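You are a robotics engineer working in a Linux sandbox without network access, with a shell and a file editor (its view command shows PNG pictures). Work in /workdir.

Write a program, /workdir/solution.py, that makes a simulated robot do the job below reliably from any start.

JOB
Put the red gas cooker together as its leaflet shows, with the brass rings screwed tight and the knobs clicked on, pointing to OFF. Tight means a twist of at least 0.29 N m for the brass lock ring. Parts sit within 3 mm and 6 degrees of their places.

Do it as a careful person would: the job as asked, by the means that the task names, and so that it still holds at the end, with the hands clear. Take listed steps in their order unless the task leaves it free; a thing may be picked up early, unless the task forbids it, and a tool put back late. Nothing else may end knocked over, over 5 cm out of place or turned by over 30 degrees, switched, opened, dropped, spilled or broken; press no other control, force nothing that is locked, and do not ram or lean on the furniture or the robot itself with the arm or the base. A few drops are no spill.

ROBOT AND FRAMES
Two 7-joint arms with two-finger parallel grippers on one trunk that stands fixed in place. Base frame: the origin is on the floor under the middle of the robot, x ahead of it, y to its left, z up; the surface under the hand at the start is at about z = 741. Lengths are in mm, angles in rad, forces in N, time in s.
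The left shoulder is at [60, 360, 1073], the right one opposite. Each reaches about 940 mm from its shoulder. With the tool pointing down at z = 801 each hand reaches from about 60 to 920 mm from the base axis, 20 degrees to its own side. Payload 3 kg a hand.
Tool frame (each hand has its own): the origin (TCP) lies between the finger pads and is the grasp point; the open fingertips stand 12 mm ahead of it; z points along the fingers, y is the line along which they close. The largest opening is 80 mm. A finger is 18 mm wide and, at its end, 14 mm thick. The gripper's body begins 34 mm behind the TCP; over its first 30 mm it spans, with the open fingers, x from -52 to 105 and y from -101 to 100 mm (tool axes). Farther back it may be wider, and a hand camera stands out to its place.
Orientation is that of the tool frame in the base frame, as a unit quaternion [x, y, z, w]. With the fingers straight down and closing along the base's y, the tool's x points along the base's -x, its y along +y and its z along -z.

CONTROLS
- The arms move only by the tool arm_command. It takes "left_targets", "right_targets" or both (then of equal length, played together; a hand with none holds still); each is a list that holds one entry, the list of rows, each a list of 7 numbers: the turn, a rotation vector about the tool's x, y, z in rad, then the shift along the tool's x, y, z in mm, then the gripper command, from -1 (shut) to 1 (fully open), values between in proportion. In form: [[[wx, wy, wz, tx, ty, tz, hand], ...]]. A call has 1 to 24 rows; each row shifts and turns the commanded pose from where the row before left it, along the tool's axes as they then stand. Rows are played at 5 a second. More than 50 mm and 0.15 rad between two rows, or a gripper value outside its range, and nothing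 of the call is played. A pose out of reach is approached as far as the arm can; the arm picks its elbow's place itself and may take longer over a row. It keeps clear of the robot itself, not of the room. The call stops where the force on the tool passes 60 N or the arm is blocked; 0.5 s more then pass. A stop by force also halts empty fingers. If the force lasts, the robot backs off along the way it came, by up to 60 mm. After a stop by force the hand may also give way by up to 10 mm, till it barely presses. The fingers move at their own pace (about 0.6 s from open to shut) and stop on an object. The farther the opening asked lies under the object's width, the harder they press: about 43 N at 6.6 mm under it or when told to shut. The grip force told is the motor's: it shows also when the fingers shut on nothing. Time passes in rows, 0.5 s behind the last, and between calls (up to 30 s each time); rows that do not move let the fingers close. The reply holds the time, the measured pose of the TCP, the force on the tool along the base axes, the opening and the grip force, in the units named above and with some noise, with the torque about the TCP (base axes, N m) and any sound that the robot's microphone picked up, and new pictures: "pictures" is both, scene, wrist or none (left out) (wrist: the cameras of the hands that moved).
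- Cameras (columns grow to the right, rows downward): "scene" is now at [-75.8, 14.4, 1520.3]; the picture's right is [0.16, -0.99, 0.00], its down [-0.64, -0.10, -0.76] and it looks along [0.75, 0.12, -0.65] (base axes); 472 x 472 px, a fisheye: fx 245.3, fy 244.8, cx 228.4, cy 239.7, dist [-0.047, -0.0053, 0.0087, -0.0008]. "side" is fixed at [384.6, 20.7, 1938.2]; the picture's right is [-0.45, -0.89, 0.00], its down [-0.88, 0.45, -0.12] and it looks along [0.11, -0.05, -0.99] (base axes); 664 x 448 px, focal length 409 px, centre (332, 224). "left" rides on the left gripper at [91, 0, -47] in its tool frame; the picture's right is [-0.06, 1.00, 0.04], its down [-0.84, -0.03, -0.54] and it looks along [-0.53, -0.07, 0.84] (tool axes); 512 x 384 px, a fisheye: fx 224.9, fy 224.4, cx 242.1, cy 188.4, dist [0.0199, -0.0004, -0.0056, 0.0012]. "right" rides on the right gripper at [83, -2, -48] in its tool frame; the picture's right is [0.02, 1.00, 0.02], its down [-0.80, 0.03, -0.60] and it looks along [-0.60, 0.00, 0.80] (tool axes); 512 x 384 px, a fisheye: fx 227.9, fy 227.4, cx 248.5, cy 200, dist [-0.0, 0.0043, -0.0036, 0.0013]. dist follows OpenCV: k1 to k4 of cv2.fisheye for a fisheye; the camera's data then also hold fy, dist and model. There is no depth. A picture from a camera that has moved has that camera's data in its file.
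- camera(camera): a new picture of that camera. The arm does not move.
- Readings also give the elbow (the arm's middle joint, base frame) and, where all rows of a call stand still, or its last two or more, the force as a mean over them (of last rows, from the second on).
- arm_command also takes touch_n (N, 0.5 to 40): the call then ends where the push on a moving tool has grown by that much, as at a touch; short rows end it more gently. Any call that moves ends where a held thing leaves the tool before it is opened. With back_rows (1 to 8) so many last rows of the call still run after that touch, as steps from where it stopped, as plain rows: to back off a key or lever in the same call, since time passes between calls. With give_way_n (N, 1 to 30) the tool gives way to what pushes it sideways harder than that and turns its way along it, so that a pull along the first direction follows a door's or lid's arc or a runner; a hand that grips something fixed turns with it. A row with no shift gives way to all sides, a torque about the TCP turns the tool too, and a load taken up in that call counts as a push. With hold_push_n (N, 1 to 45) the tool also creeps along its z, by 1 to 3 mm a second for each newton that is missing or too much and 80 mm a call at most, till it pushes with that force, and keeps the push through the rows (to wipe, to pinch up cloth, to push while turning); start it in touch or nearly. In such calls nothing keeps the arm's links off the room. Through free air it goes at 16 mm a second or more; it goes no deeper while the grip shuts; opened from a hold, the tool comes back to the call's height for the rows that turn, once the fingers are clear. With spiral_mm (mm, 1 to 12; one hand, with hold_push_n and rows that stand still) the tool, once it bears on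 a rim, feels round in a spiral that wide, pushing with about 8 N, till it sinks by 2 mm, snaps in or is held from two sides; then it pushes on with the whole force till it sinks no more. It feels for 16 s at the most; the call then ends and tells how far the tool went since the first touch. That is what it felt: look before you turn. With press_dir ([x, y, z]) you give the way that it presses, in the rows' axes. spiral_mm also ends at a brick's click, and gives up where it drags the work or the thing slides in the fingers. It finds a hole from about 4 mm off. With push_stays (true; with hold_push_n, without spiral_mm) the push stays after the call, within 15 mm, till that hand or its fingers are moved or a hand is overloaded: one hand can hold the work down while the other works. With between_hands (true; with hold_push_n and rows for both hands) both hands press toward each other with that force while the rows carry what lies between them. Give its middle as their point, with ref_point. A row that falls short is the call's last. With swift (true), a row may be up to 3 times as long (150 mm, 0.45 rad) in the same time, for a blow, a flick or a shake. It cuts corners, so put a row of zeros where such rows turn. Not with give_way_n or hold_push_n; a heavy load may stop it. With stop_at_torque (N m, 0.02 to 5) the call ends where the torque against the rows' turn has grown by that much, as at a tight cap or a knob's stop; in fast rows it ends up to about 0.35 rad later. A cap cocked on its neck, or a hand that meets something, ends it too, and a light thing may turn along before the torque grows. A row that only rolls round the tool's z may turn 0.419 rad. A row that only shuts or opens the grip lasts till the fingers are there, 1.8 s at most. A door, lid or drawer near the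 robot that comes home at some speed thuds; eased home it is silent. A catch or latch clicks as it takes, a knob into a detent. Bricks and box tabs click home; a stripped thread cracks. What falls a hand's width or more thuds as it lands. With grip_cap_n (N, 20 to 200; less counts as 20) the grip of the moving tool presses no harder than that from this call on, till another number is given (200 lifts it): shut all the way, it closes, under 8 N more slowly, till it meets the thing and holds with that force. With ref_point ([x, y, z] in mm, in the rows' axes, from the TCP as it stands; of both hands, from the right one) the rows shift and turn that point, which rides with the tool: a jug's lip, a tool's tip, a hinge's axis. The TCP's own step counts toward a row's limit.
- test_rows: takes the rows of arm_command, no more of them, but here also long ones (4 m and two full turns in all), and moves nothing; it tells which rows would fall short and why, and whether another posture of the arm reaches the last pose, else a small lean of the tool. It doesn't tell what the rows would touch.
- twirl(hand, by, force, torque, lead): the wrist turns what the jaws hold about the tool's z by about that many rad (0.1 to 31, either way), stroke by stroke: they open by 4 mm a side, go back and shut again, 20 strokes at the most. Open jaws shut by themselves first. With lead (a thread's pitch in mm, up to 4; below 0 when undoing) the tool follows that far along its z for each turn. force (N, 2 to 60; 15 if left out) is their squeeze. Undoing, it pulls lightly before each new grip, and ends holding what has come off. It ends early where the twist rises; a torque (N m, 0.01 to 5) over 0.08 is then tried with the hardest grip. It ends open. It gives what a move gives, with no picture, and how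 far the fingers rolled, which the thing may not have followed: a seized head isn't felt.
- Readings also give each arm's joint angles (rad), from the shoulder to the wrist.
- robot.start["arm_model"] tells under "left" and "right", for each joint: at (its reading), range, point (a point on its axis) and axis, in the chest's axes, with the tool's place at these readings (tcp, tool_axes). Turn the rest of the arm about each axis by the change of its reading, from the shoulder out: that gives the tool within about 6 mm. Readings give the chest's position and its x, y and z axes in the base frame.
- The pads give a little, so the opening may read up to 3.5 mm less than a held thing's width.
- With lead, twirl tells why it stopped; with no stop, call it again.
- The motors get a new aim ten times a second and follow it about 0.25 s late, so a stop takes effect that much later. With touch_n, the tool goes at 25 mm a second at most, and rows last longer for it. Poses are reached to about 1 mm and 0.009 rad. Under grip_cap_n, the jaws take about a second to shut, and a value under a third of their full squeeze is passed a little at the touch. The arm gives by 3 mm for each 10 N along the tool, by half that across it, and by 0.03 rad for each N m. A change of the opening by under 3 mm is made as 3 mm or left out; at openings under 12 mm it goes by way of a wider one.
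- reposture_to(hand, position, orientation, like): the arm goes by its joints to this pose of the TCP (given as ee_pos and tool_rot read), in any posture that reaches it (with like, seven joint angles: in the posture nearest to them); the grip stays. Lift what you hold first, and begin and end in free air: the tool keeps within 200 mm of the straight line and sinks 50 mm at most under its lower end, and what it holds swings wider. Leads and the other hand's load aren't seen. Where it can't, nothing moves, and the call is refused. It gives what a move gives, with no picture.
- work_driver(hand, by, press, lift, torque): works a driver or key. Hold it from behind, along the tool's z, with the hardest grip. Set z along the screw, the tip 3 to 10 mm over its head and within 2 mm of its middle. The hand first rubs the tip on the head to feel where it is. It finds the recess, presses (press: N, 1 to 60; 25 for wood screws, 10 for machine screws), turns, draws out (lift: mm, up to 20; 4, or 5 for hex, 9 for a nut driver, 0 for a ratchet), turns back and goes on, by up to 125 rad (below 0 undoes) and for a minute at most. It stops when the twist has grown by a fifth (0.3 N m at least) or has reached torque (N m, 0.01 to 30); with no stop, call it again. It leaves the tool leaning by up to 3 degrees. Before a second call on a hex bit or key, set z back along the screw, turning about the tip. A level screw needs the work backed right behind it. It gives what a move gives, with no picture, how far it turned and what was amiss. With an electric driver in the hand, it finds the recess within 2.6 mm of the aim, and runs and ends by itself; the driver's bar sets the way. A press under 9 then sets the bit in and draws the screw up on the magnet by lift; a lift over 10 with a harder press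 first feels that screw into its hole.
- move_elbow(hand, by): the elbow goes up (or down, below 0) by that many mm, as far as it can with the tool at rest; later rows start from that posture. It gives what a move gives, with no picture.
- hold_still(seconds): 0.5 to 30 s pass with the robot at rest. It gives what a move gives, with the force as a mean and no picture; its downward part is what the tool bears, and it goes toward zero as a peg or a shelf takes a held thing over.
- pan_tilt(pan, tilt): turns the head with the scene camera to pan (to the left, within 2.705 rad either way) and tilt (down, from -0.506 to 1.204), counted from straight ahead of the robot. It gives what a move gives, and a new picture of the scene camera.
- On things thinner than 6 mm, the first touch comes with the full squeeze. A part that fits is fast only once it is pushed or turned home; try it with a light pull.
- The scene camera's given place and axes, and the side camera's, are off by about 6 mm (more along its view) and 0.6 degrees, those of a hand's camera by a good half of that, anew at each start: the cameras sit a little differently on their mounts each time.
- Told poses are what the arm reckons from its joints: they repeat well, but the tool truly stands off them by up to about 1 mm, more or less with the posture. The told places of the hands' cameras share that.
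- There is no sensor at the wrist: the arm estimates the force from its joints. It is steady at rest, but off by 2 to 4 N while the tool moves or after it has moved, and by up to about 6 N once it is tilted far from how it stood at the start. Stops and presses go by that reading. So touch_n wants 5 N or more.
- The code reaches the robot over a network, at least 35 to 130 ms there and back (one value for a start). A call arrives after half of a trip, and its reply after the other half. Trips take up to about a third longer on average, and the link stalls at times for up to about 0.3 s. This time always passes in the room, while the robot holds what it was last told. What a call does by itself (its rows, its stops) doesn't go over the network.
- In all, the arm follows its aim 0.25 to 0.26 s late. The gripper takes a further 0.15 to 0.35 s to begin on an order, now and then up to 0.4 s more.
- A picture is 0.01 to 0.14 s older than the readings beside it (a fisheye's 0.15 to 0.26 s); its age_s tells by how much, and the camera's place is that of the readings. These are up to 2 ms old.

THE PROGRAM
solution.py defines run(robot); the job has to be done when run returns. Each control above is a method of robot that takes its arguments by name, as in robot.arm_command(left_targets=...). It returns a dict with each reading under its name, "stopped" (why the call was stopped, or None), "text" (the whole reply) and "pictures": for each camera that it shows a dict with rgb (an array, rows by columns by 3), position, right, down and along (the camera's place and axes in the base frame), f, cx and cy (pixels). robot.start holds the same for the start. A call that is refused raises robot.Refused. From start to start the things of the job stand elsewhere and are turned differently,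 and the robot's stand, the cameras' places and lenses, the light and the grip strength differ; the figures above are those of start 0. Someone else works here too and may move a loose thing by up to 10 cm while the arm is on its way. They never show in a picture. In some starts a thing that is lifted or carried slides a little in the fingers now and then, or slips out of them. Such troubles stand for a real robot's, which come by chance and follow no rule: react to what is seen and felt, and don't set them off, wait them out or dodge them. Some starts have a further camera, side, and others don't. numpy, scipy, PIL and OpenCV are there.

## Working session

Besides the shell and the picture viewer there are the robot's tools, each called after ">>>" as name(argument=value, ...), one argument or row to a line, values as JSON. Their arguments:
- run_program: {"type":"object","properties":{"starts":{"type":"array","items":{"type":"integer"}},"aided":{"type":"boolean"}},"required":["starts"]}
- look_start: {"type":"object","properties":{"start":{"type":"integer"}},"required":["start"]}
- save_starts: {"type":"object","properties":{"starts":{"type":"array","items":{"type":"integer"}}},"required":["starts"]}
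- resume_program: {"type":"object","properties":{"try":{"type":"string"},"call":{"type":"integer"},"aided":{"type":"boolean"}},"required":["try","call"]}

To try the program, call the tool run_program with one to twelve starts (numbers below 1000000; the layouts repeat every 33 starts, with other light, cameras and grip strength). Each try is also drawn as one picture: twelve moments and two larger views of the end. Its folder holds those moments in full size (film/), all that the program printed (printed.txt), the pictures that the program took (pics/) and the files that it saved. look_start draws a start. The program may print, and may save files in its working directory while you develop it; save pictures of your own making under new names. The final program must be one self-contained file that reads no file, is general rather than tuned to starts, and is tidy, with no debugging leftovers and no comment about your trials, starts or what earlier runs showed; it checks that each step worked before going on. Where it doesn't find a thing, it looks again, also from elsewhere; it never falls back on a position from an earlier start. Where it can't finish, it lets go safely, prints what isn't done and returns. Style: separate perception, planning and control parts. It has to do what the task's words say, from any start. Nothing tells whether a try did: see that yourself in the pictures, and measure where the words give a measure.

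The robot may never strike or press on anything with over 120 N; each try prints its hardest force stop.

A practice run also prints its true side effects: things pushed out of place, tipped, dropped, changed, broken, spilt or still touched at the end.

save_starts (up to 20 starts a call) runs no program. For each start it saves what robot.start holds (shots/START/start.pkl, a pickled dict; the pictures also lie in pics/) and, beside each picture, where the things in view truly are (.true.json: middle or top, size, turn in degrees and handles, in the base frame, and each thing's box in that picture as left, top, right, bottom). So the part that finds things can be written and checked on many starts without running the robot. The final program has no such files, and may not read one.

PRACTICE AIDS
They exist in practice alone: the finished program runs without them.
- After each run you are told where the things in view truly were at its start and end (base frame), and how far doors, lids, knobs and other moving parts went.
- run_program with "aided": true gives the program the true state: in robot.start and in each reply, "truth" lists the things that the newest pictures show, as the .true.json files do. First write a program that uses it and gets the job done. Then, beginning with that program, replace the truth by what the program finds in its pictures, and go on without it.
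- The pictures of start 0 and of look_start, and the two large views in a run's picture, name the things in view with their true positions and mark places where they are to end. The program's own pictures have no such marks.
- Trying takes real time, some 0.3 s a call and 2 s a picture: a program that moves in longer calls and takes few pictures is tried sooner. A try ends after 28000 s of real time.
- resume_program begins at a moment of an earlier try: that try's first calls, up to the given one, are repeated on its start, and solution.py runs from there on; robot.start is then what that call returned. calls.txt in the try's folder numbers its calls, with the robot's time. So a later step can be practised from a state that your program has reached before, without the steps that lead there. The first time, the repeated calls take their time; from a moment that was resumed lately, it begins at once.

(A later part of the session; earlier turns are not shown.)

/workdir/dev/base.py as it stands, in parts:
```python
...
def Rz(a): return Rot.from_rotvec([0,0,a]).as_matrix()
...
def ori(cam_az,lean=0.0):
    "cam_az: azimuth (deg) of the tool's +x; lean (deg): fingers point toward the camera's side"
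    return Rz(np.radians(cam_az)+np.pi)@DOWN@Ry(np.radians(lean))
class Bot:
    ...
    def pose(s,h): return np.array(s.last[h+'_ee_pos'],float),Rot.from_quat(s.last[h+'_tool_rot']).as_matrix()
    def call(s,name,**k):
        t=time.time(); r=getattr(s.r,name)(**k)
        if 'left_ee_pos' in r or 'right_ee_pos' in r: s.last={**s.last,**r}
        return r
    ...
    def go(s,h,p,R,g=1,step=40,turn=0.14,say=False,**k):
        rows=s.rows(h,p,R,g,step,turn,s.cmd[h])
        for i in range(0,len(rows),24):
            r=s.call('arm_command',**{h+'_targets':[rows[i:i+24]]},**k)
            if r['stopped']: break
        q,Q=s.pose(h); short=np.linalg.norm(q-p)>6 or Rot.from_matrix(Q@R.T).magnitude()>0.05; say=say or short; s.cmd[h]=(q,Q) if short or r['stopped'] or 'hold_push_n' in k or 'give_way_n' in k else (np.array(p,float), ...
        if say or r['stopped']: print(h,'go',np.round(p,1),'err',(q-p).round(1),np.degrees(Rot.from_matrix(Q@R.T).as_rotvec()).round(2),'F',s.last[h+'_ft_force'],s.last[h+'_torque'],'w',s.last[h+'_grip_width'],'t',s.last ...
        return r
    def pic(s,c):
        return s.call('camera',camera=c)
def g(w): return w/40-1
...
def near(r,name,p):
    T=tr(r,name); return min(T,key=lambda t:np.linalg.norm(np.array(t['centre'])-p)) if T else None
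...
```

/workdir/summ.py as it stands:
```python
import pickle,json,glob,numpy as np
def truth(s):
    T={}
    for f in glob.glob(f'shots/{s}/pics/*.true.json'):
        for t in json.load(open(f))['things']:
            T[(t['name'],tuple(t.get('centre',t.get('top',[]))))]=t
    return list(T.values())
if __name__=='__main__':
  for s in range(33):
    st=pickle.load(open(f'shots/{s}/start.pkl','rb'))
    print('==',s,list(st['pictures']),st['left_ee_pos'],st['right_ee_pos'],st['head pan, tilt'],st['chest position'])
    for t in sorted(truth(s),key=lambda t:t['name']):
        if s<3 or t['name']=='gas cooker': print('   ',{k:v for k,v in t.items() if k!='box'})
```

View /workdir/start0/pics/000_scene.png

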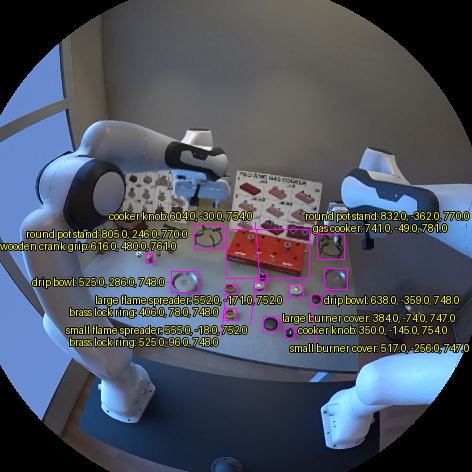

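```bash
cd /workdir && ls runs/013_start2 runs/013_start2/pics runs/013_start2/film | head -80; cat runs/012_start2/printed.txt; cat dev/exp_bowl.py; python -c "
from summ import *
for t in sorted(truth(2),key=lambda t:t['name']): print({k:v for k,v in t.items() if k!='box'})
"
```

```text
runs/013_start2:
calls.txt
film
film.png
pics
printed.txt
solution.py

runs/013_start2/film:
00_0s.png
01_12s.png
02_23s.png
03_35s.png
04_48s.png
05_61s.png
06_70s.png
07_82s.png
08_96s.png
09_109s.png
10_124s.png
11_134s.png

runs/013_start2/pics:
038_right.json
038_right.png
043_right.json
043_right.png
050_right.json
050_right.png
057_right.json
057_right.png
064_right.json
064_right.png
071_right.json
071_right.png
078_right.json
078_right.png
084_right.json
084_right.png
grip 6.6 28.7 [-1.0, -0.1, 2.8] [502.6, -332.8, 759.5]
right go [740.9 -93.8 849.7] err [0.9 0.  0.3] [ 0.16 -0.05 -0.2 ] F [-1.6, -1.3, -0.1] [0.07, 0.13, 0.21] w 3.0 t 17.1 None
{'centre': [801.0, -95.0, 837.0], 'yaw': 84.0, 'tilt': 2, 'foot_top_z': [827.0, 846.0]}
right go [738.8 -92.6 811.7] err [ 0.6 -0.5  3.4] [ 0.05 -0.3  -0.15] F [-1.4, -0.5, 2.8] [0.14, 0.12, 0.14] w 3.0 t 21.6 stopped in row 13 (right hand): the force on the tool changed by as much as was asked; the commanded pose now lies on the row's line, as far along as the tool got
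{'centre': [799.0, -94.0, 803.0], 'yaw': 84.0, 'tilt': 1, 'foot_top_z': [795.0, 811.0]}
grip 12.9 0.1 [-1.9, 0.0, 3.0] [739.2, -93.1, 818.2]
{'centre': [799.0, -94.0, 802.0], 'yaw': 85.0, 'tilt': 0, 'foot_top_z': [795.0, 809.0]}
right go [723.9 -93.1 837.7] err [ 0.3 -0.8 -0.7] [0.08 0.08 0.03] F [-0.4, -0.4, 0.8] [-0.04, 0.18, -0.01] w 12.9 t 24.3 None
{'centre': [799.0, -94.0, 802.0], 'yaw': 85.0, 'tilt': 0, 'foot_top_z': [795.0, 809.0]}
grip 43.6 27.5 [-1.3, -0.4, 1.8] [479.4, -184.2, 754.9]
{'centre': [798.0, -94.0, 835.0], 'yaw': 157.0, 'tilt': 0, 'foot_top_z': [827.0, 842.0]}
right go [799.5 -93.7 844. ] err [-0.3 -0.3 -1.4] [-0.04  0.23 -0.3 ] F [-1.9, -0.3, -0.1] [-0.08, -0.18, 0.07] w 43.6 t 39.4 None
right go [799.5 -93.7 806. ] err [-0.5 -0.1 15.1] [-0.04  0.23 -0.3 ] F [-1.8, -0.4, 2.8] [0.0, -0.16, 0.08] w 43.2 t 43.0 stopped in row 15 (right hand): the force on the tool changed by as much as was asked; the commanded pose now lies on the row's line, as far along as the tool got
{'centre': [799.0, -94.0, 812.0], 'yaw': 155.0, 'tilt': 0, 'foot_top_z': [805.0, 819.0]}
import numpy as np, cv2, json, pickle, time
from scipy.spatial.transform import Rotation as Rot
DOWN=np.array([[-1.,0,0],[0,1,0],[0,0,-1]])
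def Rz(a): return Rot.from_rotvec([0,0,a]).as_matrix()
def Ry(a): return Rot.from_rotvec([0,a,0]).as_matrix()
def ori(cam_az,lean=0.0):
    "cam_az: azimuth (deg) of the tool's +x; lean (deg): fingers point toward the camera's side"
    return Rz(np.radians(cam_az)+np.pi)@DOWN@Ry(np.radians(lean))
class Bot:
    def __init__(s,robot):
        s.r=robot; s.last=robot.start; s.cmd={h:s.pose(h) for h in ('left','right')}
    def pose(s,h): return np.array(s.last[h+'_ee_pos'],float),Rot.from_quat(s.last[h+'_tool_rot']).as_matrix()
    def call(s,name,**k):
        t=time.time(); r=getattr(s.r,name)(**k)
        if 'left_ee_pos' in r or 'right_ee_pos' in r: s.last={**s.last,**r}
        return r
    def rows(s,h,p,R,g,step=40,turn=0.14,start=None):
        p0,R0=start or s.pose(h); w=Rot.from_matrix(R0.T@R).as_rotvec(); d=np.asarray(p,float)-p0
        n=int(max(1,np.ceil(np.linalg.norm(d)/step),np.ceil(np.linalg.norm(w)/turn))); out=[]
        for i in range(n):
            Ri=R0@Rot.from_rotvec(w*i/n).as_matrix(); out.append([*map(float,w/n),*map(float,Ri.T@d/n),float(g)])
        return out
    def go(s,h,p,R,g=1,step=40,turn=0.14,say=False,**k):
        rows=s.rows(h,p,R,g,step,turn,s.cmd[h])
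        for i in range(0,len(rows),24):
            r=s.call('arm_command',**{h+'_targets':[rows[i:i+24]]},**k)
            if r['stopped']: break
        q,Q=s.pose(h); s.cmd[h]=(q,Q) if r['stopped'] or 'hold_push_n' in k or 'give_way_n' in k else (np.array(p,float),R)
        if say or r['stopped']: print(h,'go',np.round(p,1),'err',(q-p).round(1),np.degrees(Rot.from_matrix(Q@R.T).as_rotvec()).round(2),'F',s.last[h+'_ft_force'],s.last[h+'_torque'],'w',s.last[h+'_grip_width'],'t',s.last['clock'],r['stopped'])
        return r
    def pic(s,c):
        return s.call('camera',camera=c)
def g(w): return w/40-1
def tr(r,name): return [{k:t[k] for k in t if k not in('box','size','name')} for t in r.get('truth',[]) if name in t['name']]

def Rv(v): return Rot.from_rotvec(v).as_matrix()
def near(r,name,p):
    T=tr(r,name); return min(T,key=lambda t:np.linalg.norm(np.array(t['centre'])-p)) if T else None
Z=np.array([0,0,1.])
def run(robot):
    b=Bot(robot); h='right'
    c=np.array([558.1,-332.5,739.6]); B=np.array([798.9,-93.8,796.])
    def pose(c,r,z,phi):
        R=Ry(-np.radians(phi))@ori(270); return c+[-r,0,z]-12.3*R[:,2],R
    def grip(v,**k):
        r=b.call('arm_command',right_targets=[[[0,0,0,0,0,0,v]]],**k); print('grip',r['right_grip_width'],r['right_gripper_force'],r['right_ft_force'],r['right_ee_pos'])
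    b.go(h,*pose(c,53,120,0),g(20)); phi=14; tip=6.6; r0=52.8
    b.go(h,*pose(c,r0,tip+25,phi),g(17)); b.go(h,*pose(c,r0,tip,phi),g(17),touch_n=8)
    grip(-1,grip_cap_n=28)
    b.go(h,*pose(c,r0,9,26),-1,turn=0.04); b.go(h,*pose(c,r0,27,36),-1,step=3)
    b.go(h,*pose(c,r0,140,37),-1,step=20,grip_cap_n=200)
    b.go(h,*pose(B,r0,70,38),-1); b.go(h,*pose(B,50.4,44,38),-1,say=True)
    t=near(b.pic(h),'drip',B); print(t); d=np.r_[(B-t['centre'])[:2],0]
    b.go(h,*pose(B+d,50.4,8,38),-1,step=3,touch_n=7,say=True); print(near(b.pic(h),'drip',B))
    p,R=b.cmd[h]; b.go(h,p+3*Z,R,-1); grip(g(13)); print(near(b.pic(h),'drip',B)); b.go(h,p+3*Z-25*R[:,2],R,g(13),say=True); b.go(h,p+100*Z-25*R[:,2],R,g(60))
    print(near(b.pic(h),'drip',B))
    p=np.array([480,-184,754.]); R=ori(290)
    b.go(h,p+[0,0,130],R,g(60)); b.go(h,p+[0,0,15],R,g(60)); b.go(h,p,R,g(60),touch_n=8); grip(-1,grip_cap_n=30)
    R=ori(20); b.go(h,p+[0,0,130],R,-1); b.go(h,B+80*Z,R,-1); b.go(h,B+48*Z,R,-1)
    t=near(b.pic(h),'lock',B); print(t); d=np.r_[(B-t['centre'])[:2],0]
    r=b.go(h,B+d*0.5+10*Z,R,-1,step=2,touch_n=7,say=True); print(r['text'][-300:]); print(near(b.pic(h),'lock',B))
    print('MARK')
    for i in range(7):
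        r=b.call('arm_command',right_targets=[[[0,0,0.1,0,0,0,-1]]*5],hold_push_n=5); print(i,r['right_ee_pos'],r['right_ft_force'],r['right_torque'],r['stopped'],r['text'].split('head pan')[1][20:], near(b.pic(h),'lock',B))
{'name': 'brass dome', 'centre': [657.0, 427.0, 748.0], 'size': [20.0, 20.0, 18.0], 'yaw': 114.0, 'tilt': 0, 'foot_top_z': [739.0, 757.0]}
{'name': 'brass lock ring', 'centre': [480.0, -184.0, 746.0], 'size': [45.0, 45.0, 14.0], 'yaw': 67.0, 'tilt': 0, 'foot_top_z': [740.0, 753.0]}
{'name': 'brass lock ring', 'centre': [637.0, -50.0, 746.0], 'size': [45.0, 45.0, 14.0], 'yaw': -153.0, 'tilt': 0, 'foot_top_z': [740.0, 753.0]}
{'name': 'cooker knob', 'centre': [616.0, -169.0, 753.0], 'size': [32.0, 32.0, 27.0], 'yaw': 95.0, 'tilt': 0, 'foot_top_z': [740.0, 766.0]}
{'name': 'cooker knob', 'centre': [666.0, 205.0, 753.0], 'size': [32.0, 32.0, 27.0], 'yaw': 83.0, 'tilt': 0, 'foot_top_z': [740.0, 766.0]}
{'name': 'drip bowl', 'centre': [539.0, 236.0, 746.0], 'size': [118.0, 118.0, 14.0], 'yaw': 119.0, 'tilt': 0, 'foot_top_z': [740.0, 753.0]}
{'name': 'drip bowl', 'centre': [558.0, -332.0, 746.0], 'size': [118.0, 118.0, 14.0], 'yaw': 87.0, 'tilt': 0, 'foot_top_z': [740.0, 753.0]}
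{'name': 'gas cooker', 'centre': [779.0, -14.0, 782.0], 'size': [380.0, 200.0, 86.0], 'yaw': -90.0, 'tilt': 0, 'foot_top_z': [740.0, 825.0]}
{'name': 'large burner cover', 'centre': [613.0, 74.0, 745.0], 'size': [58.0, 58.0, 12.0], 'yaw': 73.0, 'tilt': 0, 'foot_top_z': [740.0, 751.0]}
{'name': 'large flame spreader', 'centre': [538.0, -119.0, 751.0], 'size': [58.0, 58.0, 23.0], 'yaw': 77.0, 'tilt': 0, 'foot_top_z': [740.0, 762.0]}
{'name': 'round pot stand', 'centre': [805.0, 328.0, 771.0], 'size': [149.0, 149.0, 63.0], 'yaw': -87.0, 'tilt': 0, 'foot_top_z': [740.0, 802.0]}
{'name': 'round pot stand', 'centre': [873.0, -315.0, 771.0], 'size': [149.0, 149.0, 63.0], 'yaw': 64.0, 'tilt': 0, 'foot_top_z': [740.0, 802.0]}
{'name': 'small burner cover', 'centre': [450.0, -17.0, 745.0], 'size': [43.0, 43.0, 12.0], 'yaw': -108.0, 'tilt': 0, 'foot_top_z': [740.0, 751.0]}
{'name': 'small flame spreader', 'centre': [557.0, 126.0, 751.0], 'size': [43.0, 43.0, 23.0], 'yaw': -116.0, 'tilt': 0, 'foot_top_z': [740.0, 762.0]}
{'name': 'thumb nut', 'centre': [745.0, 428.0, 747.0], 'size': [28.0, 28.0, 15.0], 'yaw': 100.0, 'tilt': 0, 'foot_top_z': [740.0, 755.0]}
{'name': 'wooden crank grip', 'centre': [602.0, 486.0, 760.0], 'size': [30.0, 30.0, 41.0], 'yaw': 46.0, 'tilt': 0, 'foot_top_z': [739.0, 780.0]}
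```

```bash
cd /workdir && cat dev/base.py > solution.py && cat >> solution.py <<'E'
def run(robot):
    b=Bot(robot); h='right'; B=np.array([798.9,-93.8,796.])
    def cmd(rows,tag,**k):
        r=b.call('arm_command',right_targets=[rows],**k); p,R=b.pose(h)
        print(tag,r['right_ee_pos'],round(np.degrees(np.arctan2(R[1,0],R[0,0])),1),r['right_ft_force'],r['right_torque'],r['right_grip_width'],r['right_gripper_force'],r['text'].split('head pan')[1][22:250].replace('\n','|')); return r
    cmd([[0,0,0,0,0,0,g(56)]]*3+[[0,0,0,0,0,-6,g(56)]]*1+[[0,0,0,0,0,0,g(56)]],'up')
    cmd([[0,0,0,0,0,0,-1]],'shut')
    for i in range(14):
        r=cmd([[0,0,0.05,0,0,0.016,-1]]*4,'turn')
        if i%2: r=b.pic(h); print(near(r,'lock',B),near(r,'gas cooker',B),near(r,'drip',B))
    print(r['text'])
E
```

```text
(no output)
```

>>> resume_program(
  try="runs/013_start2",
  call=65,
  aided=true,
)

```text
start 2: the program ran to its end; ended at 160 s after 23 calls; force stops 0; side effects: cooker lock0 is still touched; picture: runs/014_start2/film.png
truly, at the start (base frame, mm): gas cooker middle [779.0, -14.0, 782.0], turned -90.0 degrees; drip bowl middle [539.0, 236.0, 746.0], turned 119.0 degrees; large flame spreader middle [538.0, -119.0, 751.0], turned 77.0 degrees; large burner cover middle [613.0, 74.0, 745.0], turned 73.0 degrees; round pot stand middle [805.0, 328.0, 771.0], turned -87.0 degrees; drip bowl middle [558.0, -332.0, 746.0], turned 87.0 degrees; small flame spreader middle [557.0, 126.0, 751.0], turned -116.0 degrees; small burner cover middle [450.0, -17.0, 745.0], turned -108.0 degrees; round pot stand middle [873.0, -315.0, 771.0], turned 64.0 degrees; brass lock ring middle [480.0, -184.0, 746.0], turned 67.0 degrees; cooker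 knob middle [616.0, -169.0, 753.0], turned 95.0 degrees; brass lock ring middle [637.0, -50.0, 746.0], turned -153.0 degrees; cooker knob middle [666.0, 205.0, 753.0], turned 83.0 degrees; brass dome middle [657.0, 427.0, 748.0], turned 114.0 degrees; wooden crank grip middle [602.0, 486.0, 760.0], turned 46.0 degrees; thumb nut middle [745.0, 428.0, 747.0], turned 100.0 degrees
truly, at the end (base frame, mm): gas cooker middle [779.0, -14.0, 782.0], turned -90.0 degrees; drip bowl middle [539.0, 236.0, 746.0], turned 119.0 degrees; large flame spreader middle [538.0, -119.0, 751.0], turned 77.0 degrees; large burner cover middle [613.0, 74.0, 745.0], turned 73.0 degrees; round pot stand middle [805.0, 328.0, 771.0], turned -87.0 degrees; drip bowl middle [799.0, -94.0, 802.0], turned -39.0 degrees; small flame spreader middle [557.0, 126.0, 751.0], turned -116.0 degrees; small burner cover middle [450.0, -17.0, 745.0], turned -108.0 degrees; round pot stand middle [873.0, -315.0, 771.0], turned 64.0 degrees; brass lock ring middle [799.0, -94.0, 805.0], turned -9.0 degrees; cooker knob middle [616.0, -169.0, 753.0], turned 95.0 degrees; brass lock ring middle [637.0, -50.0, 746.0], turned -153.0 degrees; cooker knob middle [666.0, 205.0, 753.0], turned 83.0 degrees; gas cooker leaflet middle [1006.0, -19.0, 870.0], turned -93.0 degrees; brass dome middle [657.0, 427.0, 748.0], turned 114.0 degrees; wooden crank grip middle [602.0, 486.0, 760.0], turned 46.0 degrees
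2, -94.1, 815.6] -36.7 [-0.9, -0.8, 1.3] [-0.27, 0.01, 0.23] 44.6 31.1 stops so far: 1, the hardest at 60 N
turn [799.4, -94.3, 815.6] -48.8 [0.1, -1.6, 1.2] [0.08, -0.01, 0.04] 43.9 28.4 stops so far: 1, the hardest at 60 N
{'centre': [799.0, -94.0, 805.0], 'yaw': -9.0, 'tilt': 0, 'foot_top_z': [798.0, 812.0]} {'centre': [779.0, -14.0, 782.0], 'yaw': -90.0, 'tilt': 0, 'foot_top_z': [740.0, 825.0]} {'centre': [799.0, -94.0, 802.0], 'yaw': -39.0, 'tilt': 0, 'foot_top_z': [795.0, 809.0]}
turn [798.9, -93.8, 815.4] -59.5 [0.1, -0.4, 0.6] [0.14, -0.29, 0.35] 43.9 31.8 stops so far: 1, the hardest at 60 N
turn [799.1, -94.0, 815.4] -71.2 [-1.6, -1.4, 0.5] [0.02, -0.35, 0.26] 44.6 30.9 stops so far: 1, the hardest at 60 N
{'centre': [799.0, -94.0, 805.0], 'yaw': -9.0, 'tilt': 0, 'foot_top_z': [798.0, 812.0]} {'centre': [779.0, -14.0, 782.0], 'yaw': -90.0, 'tilt': 0, 'foot_top_z': [740.0, 825.0]} {'centre': [799.0, -94.0, 802.0], 'yaw': -39.0, 'tilt': 0, 'foot_top_z': [795.0, 809.0]}
turn [799.2, -94.7, 815.6] -83.2 [-0.6, -4.5, 1.4] [-0.01, 0.31, -0.06] 43.2 31.0 stops so far: 1, the hardest at 60 N
turn [799.2, -93.8, 815.5] -94.1 [0.5, -1.9, 0.9] [0.11, 0.2, 0.34] 44.2 31.6 stops so far: 1, the hardest at 60 N
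{'centre': [799.0, -94.0, 805.0], 'yaw': -9.0, 'tilt': 0, 'foot_top_z': [798.0, 812.0]} {'centre': [779.0, -14.0, 782.0], 'yaw': -90.0, 'tilt': 0, 'foot_top_z': [740.0, 825.0]} {'centre': [799.0, -94.0, 802.0], 'yaw': -39.0, 'tilt': 0, 'foot_top_z': [795.0, 809.0]}
turn [799.2, -94.0, 815.4] -105.6 [-2.8, -0.6, 0.9] [0.1, -0.17, 0.02] 44.2 31.6 stops so far: 1, the hardest at 60 N
turn [799.2, -94.1, 815.4] -116.5 [0.9, -1.1, 0.6] [0.08, 0.11, 0.56] 43.6 28.1 stops so far: 1, the hardest at 60 N
{'centre': [799.0, -94.0, 805.0], 'yaw': -9.0, 'tilt': 0, 'foot_top_z': [798.0, 812.0]} {'centre': [779.0, -14.0, 782.0], 'yaw': -90.0, 'tilt': 0, 'foot_top_z': [740.0, 825.0]} {'centre': [799.0, -94.0, 802.0], 'yaw': -39.0, 'tilt': 0, 'foot_top_z': [795.0, 809.0]}
turn [799.4, -93.9, 815.3] -128.4 [1.4, -1.1, 0.0] [0.03, 0.2, 0.3] 44.6 32.9 stops so far: 1, the hardest at 60 N
turn [799.2, -94.1, 815.4] -140.0 [-1.5, -0.8, 0.4] [-0.08, -0.17, -0.1] 43.6 28.7 stops so far: 1, the hardest at 60 N
{'centre': [799.0, -94.0, 805.0], 'yaw': -9.0, 'tilt': 0, 'foot_top_z': [798.0, 812.0]} {'centre': [779.0, -14.0, 782.0], 'yaw': -90.0, 'tilt': 0, 'foot_top_z': [740.0, 825.0]} {'centre': [799.0, -94.0, 802.0], 'yaw': -39.0, 'tilt': 0, 'foot_top_z': [795.0, 809.0]}
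taken
```

```bash
cd /workdir && cut -c1-170 runs/014_start2/printed.txt
```

```text
up [799.6, -93.8, 815.7] 20.0 [-1.6, -1.6, -1.1] [0.11, -0.22, 0.09] 55.4 0.0 stops so far: 1, the hardest at 60 N
shut [799.7, -93.9, 815.8] 20.0 [-1.4, -1.4, -1.0] [0.09, -0.23, 0.09] 44.6 26.1 stops so far: 1, the hardest at 60 N
turn [799.7, -94.0, 815.7] 8.4 [-2.3, -2.0, 0.2] [-0.22, -0.14, 0.04] 44.6 27.0 stops so far: 1, the hardest at 60 N
turn [799.7, -94.1, 815.6] -2.7 [-1.2, -2.4, 0.9] [0.23, -0.04, -0.02] 44.6 26.5 stops so far: 1, the hardest at 60 N
{'centre': [799.0, -94.0, 806.0], 'yaw': 0.0, 'tilt': 0, 'foot_top_z': [799.0, 813.0]} {'centre': [779.0, -14.0, 782.0], 'yaw': -90.0, 'tilt': 0, 'foot_top_z': [740.0, 82
turn [799.7, -94.2, 815.6] -14.3 [-1.0, -1.6, -1.5] [0.47, -0.25, 0.04] 43.9 30.9 stops so far: 1, the hardest at 60 N
turn [799.6, -94.3, 815.6] -24.7 [-1.8, -1.0, -0.3] [0.08, -0.21, 0.64] 43.2 26.2 stops so far: 1, the hardest at 60 N
{'centre': [799.0, -94.0, 805.0], 'yaw': -9.0, 'tilt': 0, 'foot_top_z': [798.0, 812.0]} {'centre': [779.0, -14.0, 782.0], 'yaw': -90.0, 'tilt': 0, 'foot_top_z': [740.0, 8
turn [799.2, -94.1, 815.6] -36.7 [-0.9, -0.8, 1.3] [-0.27, 0.01, 0.23] 44.6 31.1 stops so far: 1, the hardest at 60 N
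turn [799.4, -94.3, 815.6] -48.8 [0.1, -1.6, 1.2] [0.08, -0.01, 0.04] 43.9 28.4 stops so far: 1, the hardest at 60 N
{'centre': [799.0, -94.0, 805.0], 'yaw': -9.0, 'tilt': 0, 'foot_top_z': [798.0, 812.0]} {'centre': [779.0, -14.0, 782.0], 'yaw': -90.0, 'tilt': 0, 'foot_top_z': [740.0, 8
turn [798.9, -93.8, 815.4] -59.5 [0.1, -0.4, 0.6] [0.14, -0.29, 0.35] 43.9 31.8 stops so far: 1, the hardest at 60 N
turn [799.1, -94.0, 815.4] -71.2 [-1.6, -1.4, 0.5] [0.02, -0.35, 0.26] 44.6 30.9 stops so far: 1, the hardest at 60 N
{'centre': [799.0, -94.0, 805.0], 'yaw': -9.0, 'tilt': 0, 'foot_top_z': [798.0, 812.0]} {'centre': [779.0, -14.0, 782.0], 'yaw': -90.0, 'tilt': 0, 'foot_top_z': [740.0, 8
turn [799.2, -94.7, 815.6] -83.2 [-0.6, -4.5, 1.4] [-0.01, 0.31, -0.06] 43.2 31.0 stops so far: 1, the hardest at 60 N
turn [799.2, -93.8, 815.5] -94.1 [0.5, -1.9, 0.9] [0.11, 0.2, 0.34] 44.2 31.6 stops so far: 1, the hardest at 60 N
{'centre': [799.0, -94.0, 805.0], 'yaw': -9.0, 'tilt': 0, 'foot_top_z': [798.0, 812.0]} {'centre': [779.0, -14.0, 782.0], 'yaw': -90.0, 'tilt': 0, 'foot_top_z': [740.0, 8
turn [799.2, -94.0, 815.4] -105.6 [-2.8, -0.6, 0.9] [0.1, -0.17, 0.02] 44.2 31.6 stops so far: 1, the hardest at 60 N
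turn [799.2, -94.1, 815.4] -116.5 [0.9, -1.1, 0.6] [0.08, 0.11, 0.56] 43.6 28.1 stops so far: 1, the hardest at 60 N
{'centre': [799.0, -94.0, 805.0], 'yaw': -9.0, 'tilt': 0, 'foot_top_z': [798.0, 812.0]} {'centre': [779.0, -14.0, 782.0], 'yaw': -90.0, 'tilt': 0, 'foot_top_z': [740.0, 8
turn [799.4, -93.9, 815.3] -128.4 [1.4, -1.1, 0.0] [0.03, 0.2, 0.3] 44.6 32.9 stops so far: 1, the hardest at 60 N
turn [799.2, -94.1, 815.4] -140.0 [-1.5, -0.8, 0.4] [-0.08, -0.17, -0.1] 43.6 28.7 stops so far: 1, the hardest at 60 N
{'centre': [799.0, -94.0, 805.0], 'yaw': -9.0, 'tilt': 0, 'foot_top_z': [798.0, 812.0]} {'centre': [779.0, -14.0, 782.0], 'yaw': -90.0, 'tilt': 0, 'foot_top_z': [740.0, 8
taken
```

```bash
cd /workdir && cat dev/base.py > solution.py && cat >> solution.py <<'E'
def run(robot):
    b=Bot(robot); h='right'; B=np.array([798.9,-93.8,796.])
    def say(r,tag):
        p,R=b.pose(h)
        print(tag,r['right_ee_pos'],round(np.degrees(np.arctan2(R[1,0],R[0,0])),1),r['right_ft_force'],r['right_torque'],r['right_grip_width'],r['right_gripper_force'],r['text'].split('head pan')[1][22:450].replace('\n','|')); return r
    def cmd(rows,tag,**k):
        return say(b.call('arm_command',right_targets=[rows],**k),tag)
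    def st():
        r=b.pic(h); print('   ',near(r,'lock',B),near(r,'gas cooker',B)['yaw'],near(r,'drip',B)['yaw'])
    cmd([[0,0,0,0,0,0,g(56)]]*3+[[0,0,0,0,0,-6,g(56)]]*1+[[0,0,0,0,0,0,g(56)]],'up',grip_cap_n=200)
    for t in (0.1,0.2,0.3,0.45,0.7,1.0):
        r=say(b.call('twirl',hand=h,by=3,force=15,torque=t,lead=2),'twirl %s'%t); st()
        if t==0.1: print(r['text'])
    cmd([[0,0,0,0,0,0,-1]],'shut')
    for t in (0.3,0.5,0.7,0.9,1.2):
        cmd([[0,0,0.03,0,0,0,-1]]*15,'turn %s'%t,stop_at_torque=t); st()
        cmd([[0,0,0,0,0,0,g(56)]]*3,'o'); cmd([[0,0,0,0,0,0,-1]],'shut')
E
```

```text
(no output)
```

>>> resume_program(
  try="runs/013_start2",
  call=65,
  aided=true,
)

```text
start 2: the program ran to its end; ended at 271 s after 34 calls; force stops 0; side effects: cooker lock0 is still touched; picture: runs/015_start2/film.png
truly, at the start (base frame, mm): gas cooker middle [779.0, -14.0, 782.0], turned -90.0 degrees; drip bowl middle [539.0, 236.0, 746.0], turned 119.0 degrees; large flame spreader middle [538.0, -119.0, 751.0], turned 77.0 degrees; large burner cover middle [613.0, 74.0, 745.0], turned 73.0 degrees; round pot stand middle [805.0, 328.0, 771.0], turned -87.0 degrees; drip bowl middle [558.0, -332.0, 746.0], turned 87.0 degrees; small flame spreader middle [557.0, 126.0, 751.0], turned -116.0 degrees; small burner cover middle [450.0, -17.0, 745.0], turned -108.0 degrees; round pot stand middle [873.0, -315.0, 771.0], turned 64.0 degrees; brass lock ring middle [480.0, -184.0, 746.0], turned 67.0 degrees; cooker knob middle [616.0, -169.0, 753.0], turned 95.0 degrees; brass lock ring middle [637.0, -50.0, 746.0], turned -153.0 degrees; cooker knob middle [666.0, 205.0, 753.0], turned 83.0 degrees; brass dome middle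 [657.0, 427.0, 748.0], turned 114.0 degrees; wooden crank grip middle [602.0, 486.0, 760.0], turned 46.0 degrees; thumb nut middle [745.0, 428.0, 747.0], turned 100.0 degrees
truly, at the end (base frame, mm): gas cooker middle [779.0, -14.0, 782.0], turned -91.0 degrees; drip bowl middle [539.0, 236.0, 746.0], turned 119.0 degrees; large flame spreader middle [538.0, -119.0, 751.0], turned 77.0 degrees; large burner cover middle [613.0, 74.0, 745.0], turned 73.0 degrees; round pot stand middle [805.0, 328.0, 771.0], turned -87.0 degrees; drip bowl middle [797.0, -95.0, 802.0], turned -39.0 degrees; small flame spreader middle [557.0, 126.0, 751.0], turned -116.0 degrees; small burner cover middle [450.0, -17.0, 745.0], turned -108.0 degrees; round pot stand middle [873.0, -315.0, 771.0], turned 64.0 degrees; brass lock ring middle [797.0, -95.0, 805.0], turned -12.0 degrees; cooker knob middle [616.0, -169.0, 753.0], turned 95.0 degrees; brass lock ring middle [637.0, -50.0, 746.0], turned -153.0 degrees; cooker knob middle [666.0, 205.0, 753.0], turned 83.0 degrees; gas cooker leaflet middle [1006.0, -19.0, 870.0], turned -93.0 degrees; brass dome middle [657.0, 427.0, 748.0], turned 114.0 degrees; wooden crank grip middle [602.0, 486.0, 760.0], turned 46.0 degrees
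-95.0, 805.0], 'yaw': -10.0, 'tilt': 0, 'foot_top_z': [798.0, 812.0]} -91.0 -39.0
o [797.5, -94.7, 815.2] -179.5 [-1.4, -0.8, 0.1] [0.05, -0.17, -0.01] 56.4 0.0 stops so far: 1, the hardest at 60 N
shut [797.6, -94.7, 815.2] -179.4 [-1.1, -0.7, 0.4] [-0.02, -0.17, -0.03] 43.6 54.1 stops so far: 1, the hardest at 60 N
turn 0.5 [797.6, -94.7, 815.2] -179.4 [-1.3, -2.0, 0.2] [0.28, -0.14, 0.11] 43.2 52.7 stops so far: 1, the hardest at 60 N|stopped in row 2 (right hand): the torque grew by the amount asked; the commanded pose is now the measured one
    {'centre': [797.0, -95.0, 805.0], 'yaw': -11.0, 'tilt': 0, 'foot_top_z': [798.0, 812.0]} -91.0 -39.0
o [797.6, -94.7, 815.2] -179.5 [-1.7, -2.0, 0.2] [0.17, -0.16, -0.03] 56.4 0.1 stops so far: 1, the hardest at 60 N
shut [797.6, -94.7, 815.2] -179.4 [-1.8, -2.6, 0.2] [0.56, -0.28, 0.21] 43.2 53.4 stops so far: 1, the hardest at 60 N
turn 0.7 [797.7, -94.7, 815.2] -179.3 [-1.7, -1.9, 1.1] [-0.14, -0.06, 0.04] 43.2 54.0 stops so far: 1, the hardest at 60 N|stopped in row 3 (right hand): the torque grew by the amount asked; the commanded pose is now the measured one
    {'centre': [797.0, -95.0, 805.0], 'yaw': -12.0, 'tilt': 0, 'foot_top_z': [798.0, 812.0]} -91.0 -39.0
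o [797.7, -94.7, 815.2] -179.3 [-1.5, -2.0, 0.5] [0.13, -0.13, -0.03] 56.1 0.0 stops so far: 1, the hardest at 60 N
shut [797.7, -94.7, 815.2] -179.1 [-1.4, -2.5, 0.4] [0.52, -0.18, 0.21] 43.2 53.4 stops so far: 1, the hardest at 60 N
turn 0.9 [797.8, -94.7, 815.2] -179.3 [-0.7, -0.9, 1.1] [0.29, -0.19, 0.23] 43.2 53.7 stops so far: 1, the hardest at 60 N|stopped in row 3 (right hand): the torque grew by the amount asked; the commanded pose is now the measured one
    {'centre': [797.0, -95.0, 805.0], 'yaw': -12.0, 'tilt': 0, 'foot_top_z': [798.0, 812.0]} -91.0 -39.0
o [797.8, -94.8, 815.2] -179.5 [-0.3, -0.7, 0.8] [0.08, 0.03, 0.0] 56.1 0.0 stops so far: 1, the hardest at 60 N
shut [797.9, -94.7, 815.2] -179.4 [-0.1, -0.4, 1.0] [-0.08, 0.04, -0.01] 43.2 54.1 stops so far: 1, the hardest at 60 N
turn 1.2 [798.0, -95.0, 815.3] 154.5 [-2.0, 0.1, 0.1] [0.16, -0.34, -0.03] 42.9 53.9 stops so far: 1, the hardest at 60 N
    {'centre': [797.0, -95.0, 805.0], 'yaw': -12.0, 'tilt': 0, 'foot_top_z': [798.0, 812.0]} -91.0 -39.0
o [798.0, -95.0, 815.3] 154.5 [-2.2, 0.2, 0.2] [-0.01, -0.28, -0.06] 56.1 0.0 stops so far: 1, the hardest at 60 N
shut [798.0, -95.3, 815.7] 154.5 [-2.4, -0.1, 0.2] [0.22, -0.34, 0.02] 42.9 53.4 stops so far: 1, the hardest at 60 N
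```

```bash
cd /workdir && cut -c1-420 runs/015_start2/printed.txt
```

```text
up [799.6, -93.8, 815.7] 20.0 [-1.6, -1.6, -1.1] [0.11, -0.22, 0.09] 55.4 0.0 stops so far: 1, the hardest at 60 N
twirl 0.1 [799.8, -94.3, 815.6] -21.1 [-0.6, -0.2, -0.2] [-0.04, -0.18, -0.11] 67.3 0.1 stops so far: 1, the hardest at 60 N|fingers rolled: 0.506|strokes: 2|stopped: the twist at the wrist rose to the torque asked for
    {'centre': [799.0, -94.0, 805.0], 'yaw': -6.0, 'tilt': 0, 'foot_top_z': [798.0, 812.0]} -90.0 -39.0
clock: 151.3
left_ee_pos: [594.7, 315.0, 1086.9]
left_tool_rot: [0.0, 1.0, 0.0, 0.0]
left_ft_force: [-1.0, 1.2, -1.2]
left_mean force: [-1.01, 1.22, -1.14]
left_torque: [-0.12, 0.06, -0.12]
left_grip_width: 79.9
left_gripper_force: 0.0
left_joint angles: [0.077, -0.045, 0.007, 2.08, 0.0, 1.107, 0.084]
left_elbow: [128.2, 354.1, 1391.9]
right_ee_pos: [799.8, -94.3, 815.6]
right_tool_rot: [0.983, -0.183, 0.0, 0.0]
right_ft_force: [-0.6, -0.2, -0.2]
right_mean force: [-0.56, -0.18, -0.17]
right_torque: [-0.04, -0.18, -0.11]
right_grip_width: 67.3
right_gripper_force: 0.1
right_joint angles: [0.206, 1.15, 0.262, 0.93, -0.267, 1.091, -2.334]
right_elbow: [370.1, -274.1, 1129.0]
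chest position: [0.0, 0.0, 1073.2]
chest axes: [[1.0, 0.0, 0.0], [0.0, 1.0, 0.0], [0.0, 0.0, 1.0]]
head pan, tilt: [0.164, 0.93]
stops so far: 1, the hardest at 60 N
fingers rolled: 0.506
strokes: 2
stopped: the twist at the wrist rose to the torque asked for
twirl 0.2 [799.6, -94.3, 815.6] -22.3 [-0.9, -1.8, 0.1] [0.15, -0.07, -0.02] 65.3 0.1 stops so far: 1, the hardest at 60 N|fingers rolled: 0.017|strokes: 2|stopped: the twist at the wrist rose to the torque asked for
    {'centre': [799.0, -94.0, 805.0], 'yaw': -7.0, 'tilt': 0, 'foot_top_z': [798.0, 812.0]} -90.0 -39.0
twirl 0.3 [799.5, -94.3, 815.6] -24.1 [-0.3, -1.4, 0.5] [0.07, -0.23, -0.04] 65.3 0.1 stops so far: 1, the hardest at 60 N|fingers rolled: 0.017|strokes: 2|stopped: the twist at the wrist rose to the torque asked for
    {'centre': [799.0, -94.0, 805.0], 'yaw': -7.0, 'tilt': 0, 'foot_top_z': [798.0, 812.0]} -90.0 -39.0
twirl 0.45 [799.0, -94.1, 815.3] 163.8 [-1.2, -1.0, 1.0] [0.02, -0.08, -0.04] 66.3 0.0 stops so far: 1, the hardest at 60 N|fingers rolled: 3.002|strokes: 2
    {'centre': [798.0, -94.0, 805.0], 'yaw': -9.0, 'tilt': 0, 'foot_top_z': [798.0, 812.0]} -91.0 -39.0
twirl 0.7 [797.9, -95.2, 814.8] 112.0 [-1.8, -0.8, 0.6] [0.1, -0.25, 0.05] 67.7 0.0 stops so far: 1, the hardest at 60 N|fingers rolled: 3.002|strokes: 2
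    {'centre': [798.0, -94.0, 805.0], 'yaw': -9.0, 'tilt': 0, 'foot_top_z': [798.0, 812.0]} -91.0 -39.0
twirl 1.0 [797.4, -94.7, 815.2] -179.9 [-1.0, -1.0, 0.1] [0.02, -0.11, -0.09] 68.0 0.1 stops so far: 1, the hardest at 60 N|fingers rolled: 3.002|strokes: 3
    {'centre': [797.0, -95.0, 805.0], 'yaw': -10.0, 'tilt': 0, 'foot_top_z': [798.0, 812.0]} -91.0 -39.0
shut [797.4, -94.7, 815.2] -179.7 [-0.6, -1.1, 0.1] [0.35, -0.12, 0.12] 43.6 53.9 stops so far: 1, the hardest at 60 N
turn 0.3 [797.5, -94.7, 815.2] -179.7 [-1.0, -0.3, 0.4] [-0.2, -0.14, -0.01] 43.6 53.3 stops so far: 1, the hardest at 60 N|stopped in row 2 (right hand): the torque grew by the amount asked; the commanded pose is now the measured one
    {'centre': [797.0, -95.0, 805.0], 'yaw': -10.0, 'tilt': 0, 'foot_top_z': [798.0, 812.0]} -91.0 -39.0
o [797.5, -94.7, 815.2] -179.5 [-1.4, -0.8, 0.1] [0.05, -0.17, -0.01] 56.4 0.0 stops so far: 1, the hardest at 60 N
shut [797.6, -94.7, 815.2] -179.4 [-1.1, -0.7, 0.4] [-0.02, -0.17, -0.03] 43.6 54.1 stops so far: 1, the hardest at 60 N
turn 0.5 [797.6, -94.7, 815.2] -179.4 [-1.3, -2.0, 0.2] [0.28, -0.14, 0.11] 43.2 52.7 stops so far: 1, the hardest at 60 N|stopped in row 2 (right hand): the torque grew by the amount asked; the commanded pose is now the measured one
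    {'centre': [797.0, -95.0, 805.0], 'yaw': -11.0, 'tilt': 0, 'foot_top_z': [798.0, 812.0]} -91.0 -39.0
o [797.6, -94.7, 815.2] -179.5 [-1.7, -2.0, 0.2] [0.17, -0.16, -0.03] 56.4 0.1 stops so far: 1, the hardest at 60 N
shut [797.6, -94.7, 815.2] -179.4 [-1.8, -2.6, 0.2] [0.56, -0.28, 0.21] 43.2 53.4 stops so far: 1, the hardest at 60 N
turn 0.7 [797.7, -94.7, 815.2] -179.3 [-1.7, -1.9, 1.1] [-0.14, -0.06, 0.04] 43.2 54.0 stops so far: 1, the hardest at 60 N|stopped in row 3 (right hand): the torque grew by the amount asked; the commanded pose is now the measured one
    {'centre': [797.0, -95.0, 805.0], 'yaw': -12.0, 'tilt': 0, 'foot_top_z': [798.0, 812.0]} -91.0 -39.0
o [797.7, -94.7, 815.2] -179.3 [-1.5, -2.0, 0.5] [0.13, -0.13, -0.03] 56.1 0.0 stops so far: 1, the hardest at 60 N
shut [797.7, -94.7, 815.2] -179.1 [-1.4, -2.5, 0.4] [0.52, -0.18, 0.21] 43.2 53.4 stops so far: 1, the hardest at 60 N
turn 0.9 [797.8, -94.7, 815.2] -179.3 [-0.7, -0.9, 1.1] [0.29, -0.19, 0.23] 43.2 53.7 stops so far: 1, the hardest at 60 N|stopped in row 3 (right hand): the torque grew by the amount asked; the commanded pose is now the measured one
    {'centre': [797.0, -95.0, 805.0], 'yaw': -12.0, 'tilt': 0, 'foot_top_z': [798.0, 812.0]} -91.0 -39.0
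o [797.8, -94.8, 815.2] -179.5 [-0.3, -0.7, 0.8] [0.08, 0.03, 0.0] 56.1 0.0 stops so far: 1, the hardest at 60 N
shut [797.9, -94.7, 815.2] -179.4 [-0.1, -0.4, 1.0] [-0.08, 0.04, -0.01] 43.2 54.1 stops so far: 1, the hardest at 60 N
turn 1.2 [798.0, -95.0, 815.3] 154.5 [-2.0, 0.1, 0.1] [0.16, -0.34, -0.03] 42.9 53.9 stops so far: 1, the hardest at 60 N
    {'centre': [797.0, -95.0, 805.0], 'yaw': -12.0, 'tilt': 0, 'foot_top_z': [798.0, 812.0]} -91.0 -39.0
o [798.0, -95.0, 815.3] 154.5 [-2.2, 0.2, 0.2] [-0.01, -0.28, -0.06] 56.1 0.0 stops so far: 1, the hardest at 60 N
shut [798.0, -95.3, 815.7] 154.5 [-2.4, -0.1, 0.2] [0.22, -0.34, 0.02] 42.9 53.4 stops so far: 1, the hardest at 60 N
```

```bash
cd /workdir && cat dev/base.py > solution.py && cat >> solution.py <<'E'
def run(robot):
    b=Bot(robot); h='right'; T=739.6; top=796.; B=np.array([797.4,-94.6,top])
    def say(r,tag):
        p,R=b.pose(h)
        print(tag,r['right_ee_pos'],r['right_ft_force'],r['right_torque'],r['right_grip_width'],r['right_gripper_force'],r['text'].split('head pan')[1][22:450].replace('\n','|')); return r
    def cmd(rows,tag,**k):
        return say(b.call('arm_command',right_targets=[rows],**k),tag)
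    def grip(v,**k): return cmd([[0,0,0,0,0,0,v]],'grip',**k)
    def st(n,p):
        t=near(b.pic(h),n,p); print('   ',n,t); return t
    grip(g(70)); p,R=b.cmd[h]; b.go(h,p+120*Z,R,g(70)); b.go(h,p+120*Z,ori(80),g(70))
    def pick(p,R,w,cap):
        b.go(h,[p[0],p[1],T+190],R,g(w)); b.go(h,p+25*Z,R,g(w),say=True); b.pic(h); b.go(h,p,R,g(w),touch_n=9,say=True); grip(-1,grip_cap_n=cap); b.pic(h); b.go(h,[p[0],p[1],T+190],R,-1)
    def place(p,R,w,n,up=22):
        b.go(h,[p[0],p[1],T+190],R,-1); b.go(h,p+up*Z,R,-1,say=True); st(n,p)
        say(b.go(h,p-8*Z,R,-1,step=2,touch_n=7),'down'); st(n,p); q,_=b.pose(h); b.go(h,[p[0],p[1],q[2]+0.5],R,-1); grip(g(w)); b.go(h,p+60*Z,R,g(w)); st(n,p); b.go(h,[p[0],p[1],T+190],R,g(w))
    pick(np.array([557,126,T+20]),ori(45,28),60,30); place(B+(22+20)*Z,ori(20,28),60,'small flame')
    pick(np.array([450,-17,T+17]),ori(45,28),60,30); place(B+(22+18+17)*Z,ori(20,28),60,'small burner')
    # knob by its ridge
    pick(np.array([616,-169,T+29]),ori(5,0),30,200)
    a=np.radians(-91.0); S=B+Rz(a)@np.array([-50,-94,0.]); R=ori(179,0)
    b.go(h,[S[0],S[1],T+190],ori(90),-1); b.go(h,[S[0],S[1],T+190],R,-1); b.go(h,S+55*Z,R,-1,say=True); st('knob',S); print(S)
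    say(b.go(h,S+25*Z,R,-1,step=2,touch_n=7),'down'); st('knob',S)
    for i in range(12):
        r=cmd([[0,0,0,0,0,0.7,-1]]*2,'push')
        if r['right_ft_force'][2]>40: break
    st('knob',S)
E
```

```text
(no output)
```

>>> resume_program(
  try="runs/015_start2",
  call=99,
  aided=true,
)

```text
start 2: the program ran to its end; ended at 388 s after 72 calls; force stops 0; side effects: cooker body is still touched; picture: runs/016_start2/film.png
truly, at the start (base frame, mm): gas cooker middle [779.0, -14.0, 782.0], turned -90.0 degrees; drip bowl middle [539.0, 236.0, 746.0], turned 119.0 degrees; large flame spreader middle [538.0, -119.0, 751.0], turned 77.0 degrees; large burner cover middle [613.0, 74.0, 745.0], turned 73.0 degrees; round pot stand middle [805.0, 328.0, 771.0], turned -87.0 degrees; drip bowl middle [558.0, -332.0, 746.0], turned 87.0 degrees; small flame spreader middle [557.0, 126.0, 751.0], turned -116.0 degrees; small burner cover middle [450.0, -17.0, 745.0], turned -108.0 degrees; round pot stand middle [873.0, -315.0, 771.0], turned 64.0 degrees; brass lock ring middle [480.0, -184.0, 746.0], turned 67.0 degrees; cooker knob middle [616.0, -169.0, 753.0], turned 95.0 degrees; brass lock ring middle [637.0, -50.0, 746.0], turned -153.0 degrees; cooker knob middle [666.0, 205.0, 753.0], turned 83.0 degrees; brass dome middle [657.0, 427.0, 748.0], turned 114.0 degrees; wooden crank grip middle [602.0, 486.0, 760.0], turned 46.0 degrees; thumb nut middle [745.0, 428.0, 747.0], turned 100.0 degrees
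truly, at the end (base frame, mm): gas cooker middle [779.0, -14.0, 782.0], turned -91.0 degrees; drip bowl middle [539.0, 236.0, 746.0], turned 119.0 degrees; large flame spreader middle [538.0, -119.0, 751.0], turned 77.0 degrees; large burner cover middle [613.0, 74.0, 745.0], turned 73.0 degrees; round pot stand middle [805.0, 328.0, 771.0], turned -87.0 degrees; drip bowl middle [797.0, -95.0, 802.0], turned -39.0 degrees; small flame spreader middle [557.0, 126.0, 751.0], turned -116.0 degrees; small burner cover middle [758.0, -78.0, 812.0], turned -128.0 degrees; round pot stand middle [873.0, -315.0, 771.0], turned 64.0 degrees; brass lock ring middle [797.0, -95.0, 805.0], turned -12.0 degrees; cooker knob middle [616.0, -169.0, 753.0], turned 95.0 degrees; brass lock ring middle [637.0, -50.0, 746.0], turned -153.0 degrees; cooker knob middle [666.0, 205.0, 753.0], turned 83.0 degrees; gas cooker leaflet middle [1006.0, -19.0, 870.0], turned -93.0 degrees; brass dome middle [657.0, 427.0, 748.0], turned 114.0 degrees; wooden crank grip middle [602.0, 486.0, 760.0], turned 46.0 degrees
21.33] F [-0.9, -1.1, 2.1] [0.0, 0.0, 0.14] w 40.3 t 361.3 None
right go [ 616.  -169.   793.6] err [135.6  90.4  81.2] [ 10.92 -32.9   21.44] F [-0.9, -1.2, 0.1] [0.01, 0.08, 0.06] w 30.4 t 362.1 None
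right go [ 616.  -169.   768.6] err [127.6  82.9  99.7] [ 10.74 -31.58  20.93] F [-1.1, -1.5, 0.5] [0.02, -0.07, -0.02] w 30.4 t 363.2 None
grip [742.6, -85.7, 868.5] [-0.1, -1.2, 1.5] [-0.06, 0.06, 0.1] 0.0 39.6 stops so far: 1, the hardest at 60 N
right go [ 616.  -169.   929.6] err [126.6  83.2 -61.1] [ 10.74 -31.58  20.93] F [-0.1, -1.2, 1.5] [-0.05, 0.04, 0.09] w 0.0 t 365.3 None
right go [704.3 -43.  851. ] err [0.5 0.2 0.6] [0.   0.   0.08] F [-1.3, 0.1, 1.2] [-0.08, -0.11, -0.03] w 0.0 t 371.9 None
    knob {'centre': [616.0, -169.0, 753.0], 'yaw': 95.0, 'tilt': 0, 'foot_top_z': [740.0, 766.0]}
[704.28693698 -42.96708904 796.        ]
down [704.7, -42.7, 821.8] [-1.7, -1.4, 4.5] [0.11, -0.08, 0.12] 0.0 38.9 stops so far: 1, the hardest at 60 N
    knob {'centre': [616.0, -169.0, 753.0], 'yaw': 95.0, 'tilt': 0, 'foot_top_z': [740.0, 766.0]}
push [704.7, -42.7, 821.8] [-2.7, -1.6, 6.3] [0.12, -0.07, 0.13] 0.0 39.1 stops so far: 1, the hardest at 60 N
push [704.9, -42.6, 821.8] [-3.9, -2.1, 9.8] [0.11, -0.05, 0.12] 0.0 39.0 stops so far: 1, the hardest at 60 N
push [705.0, -42.5, 821.8] [-4.8, -2.3, 11.8] [0.06, -0.04, 0.12] 0.0 39.0 stops so far: 1, the hardest at 60 N
push [705.4, -42.2, 821.8] [-6.1, -2.9, 15.4] [0.05, -0.01, 0.11] 0.0 38.8 stops so far: 1, the hardest at 60 N
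push [705.4, -42.2, 821.8] [-4.4, -2.7, 16.7] [0.06, -0.02, 0.11] 0.0 39.4 stops so far: 1, the hardest at 60 N
push [705.4, -42.2, 821.8] [-5.4, -3.0, 18.6] [0.05, -0.01, 0.12] 0.0 39.0 stops so far: 1, the hardest at 60 N
push [705.4, -42.2, 821.8] [-7.0, -3.8, 22.1] [0.04, 0.02, 0.13] 0.0 38.7 stops so far: 1, the hardest at 60 N
push [705.4, -42.2, 821.8] [-7.9, -4.2, 24.2] [0.03, 0.05, 0.13] 0.0 39.0 stops so far: 1, the hardest at 60 N
push [705.4, -42.2, 821.8] [-9.8, -4.9, 28.1] [0.02, 0.06, 0.11] 0.0 39.1 stops so far: 1, the hardest at 60 N
push [705.4, -42.2, 821.8] [-10.4, -5.2, 29.7] [0.02, 0.08, 0.12] 0.0 38.8 stops so far: 1, the hardest at 60 N
push [705.4, -42.2, 821.8] [-11.4, -5.7, 31.7] [0.01, 0.09, 0.13] 0.0 38.8 stops so far: 1, the hardest at 60 N
push [705.4, -42.2, 821.8] [-13.0, -6.4, 35.2] [-0.01, 0.11, 0.12] 0.0 39.1 stops so far: 1, the hardest at 60 N
    knob {'centre': [616.0, -169.0, 753.0], 'yaw': 95.0, 'tilt': 0, 'foot_top_z': [740.0, 766.0]}
```

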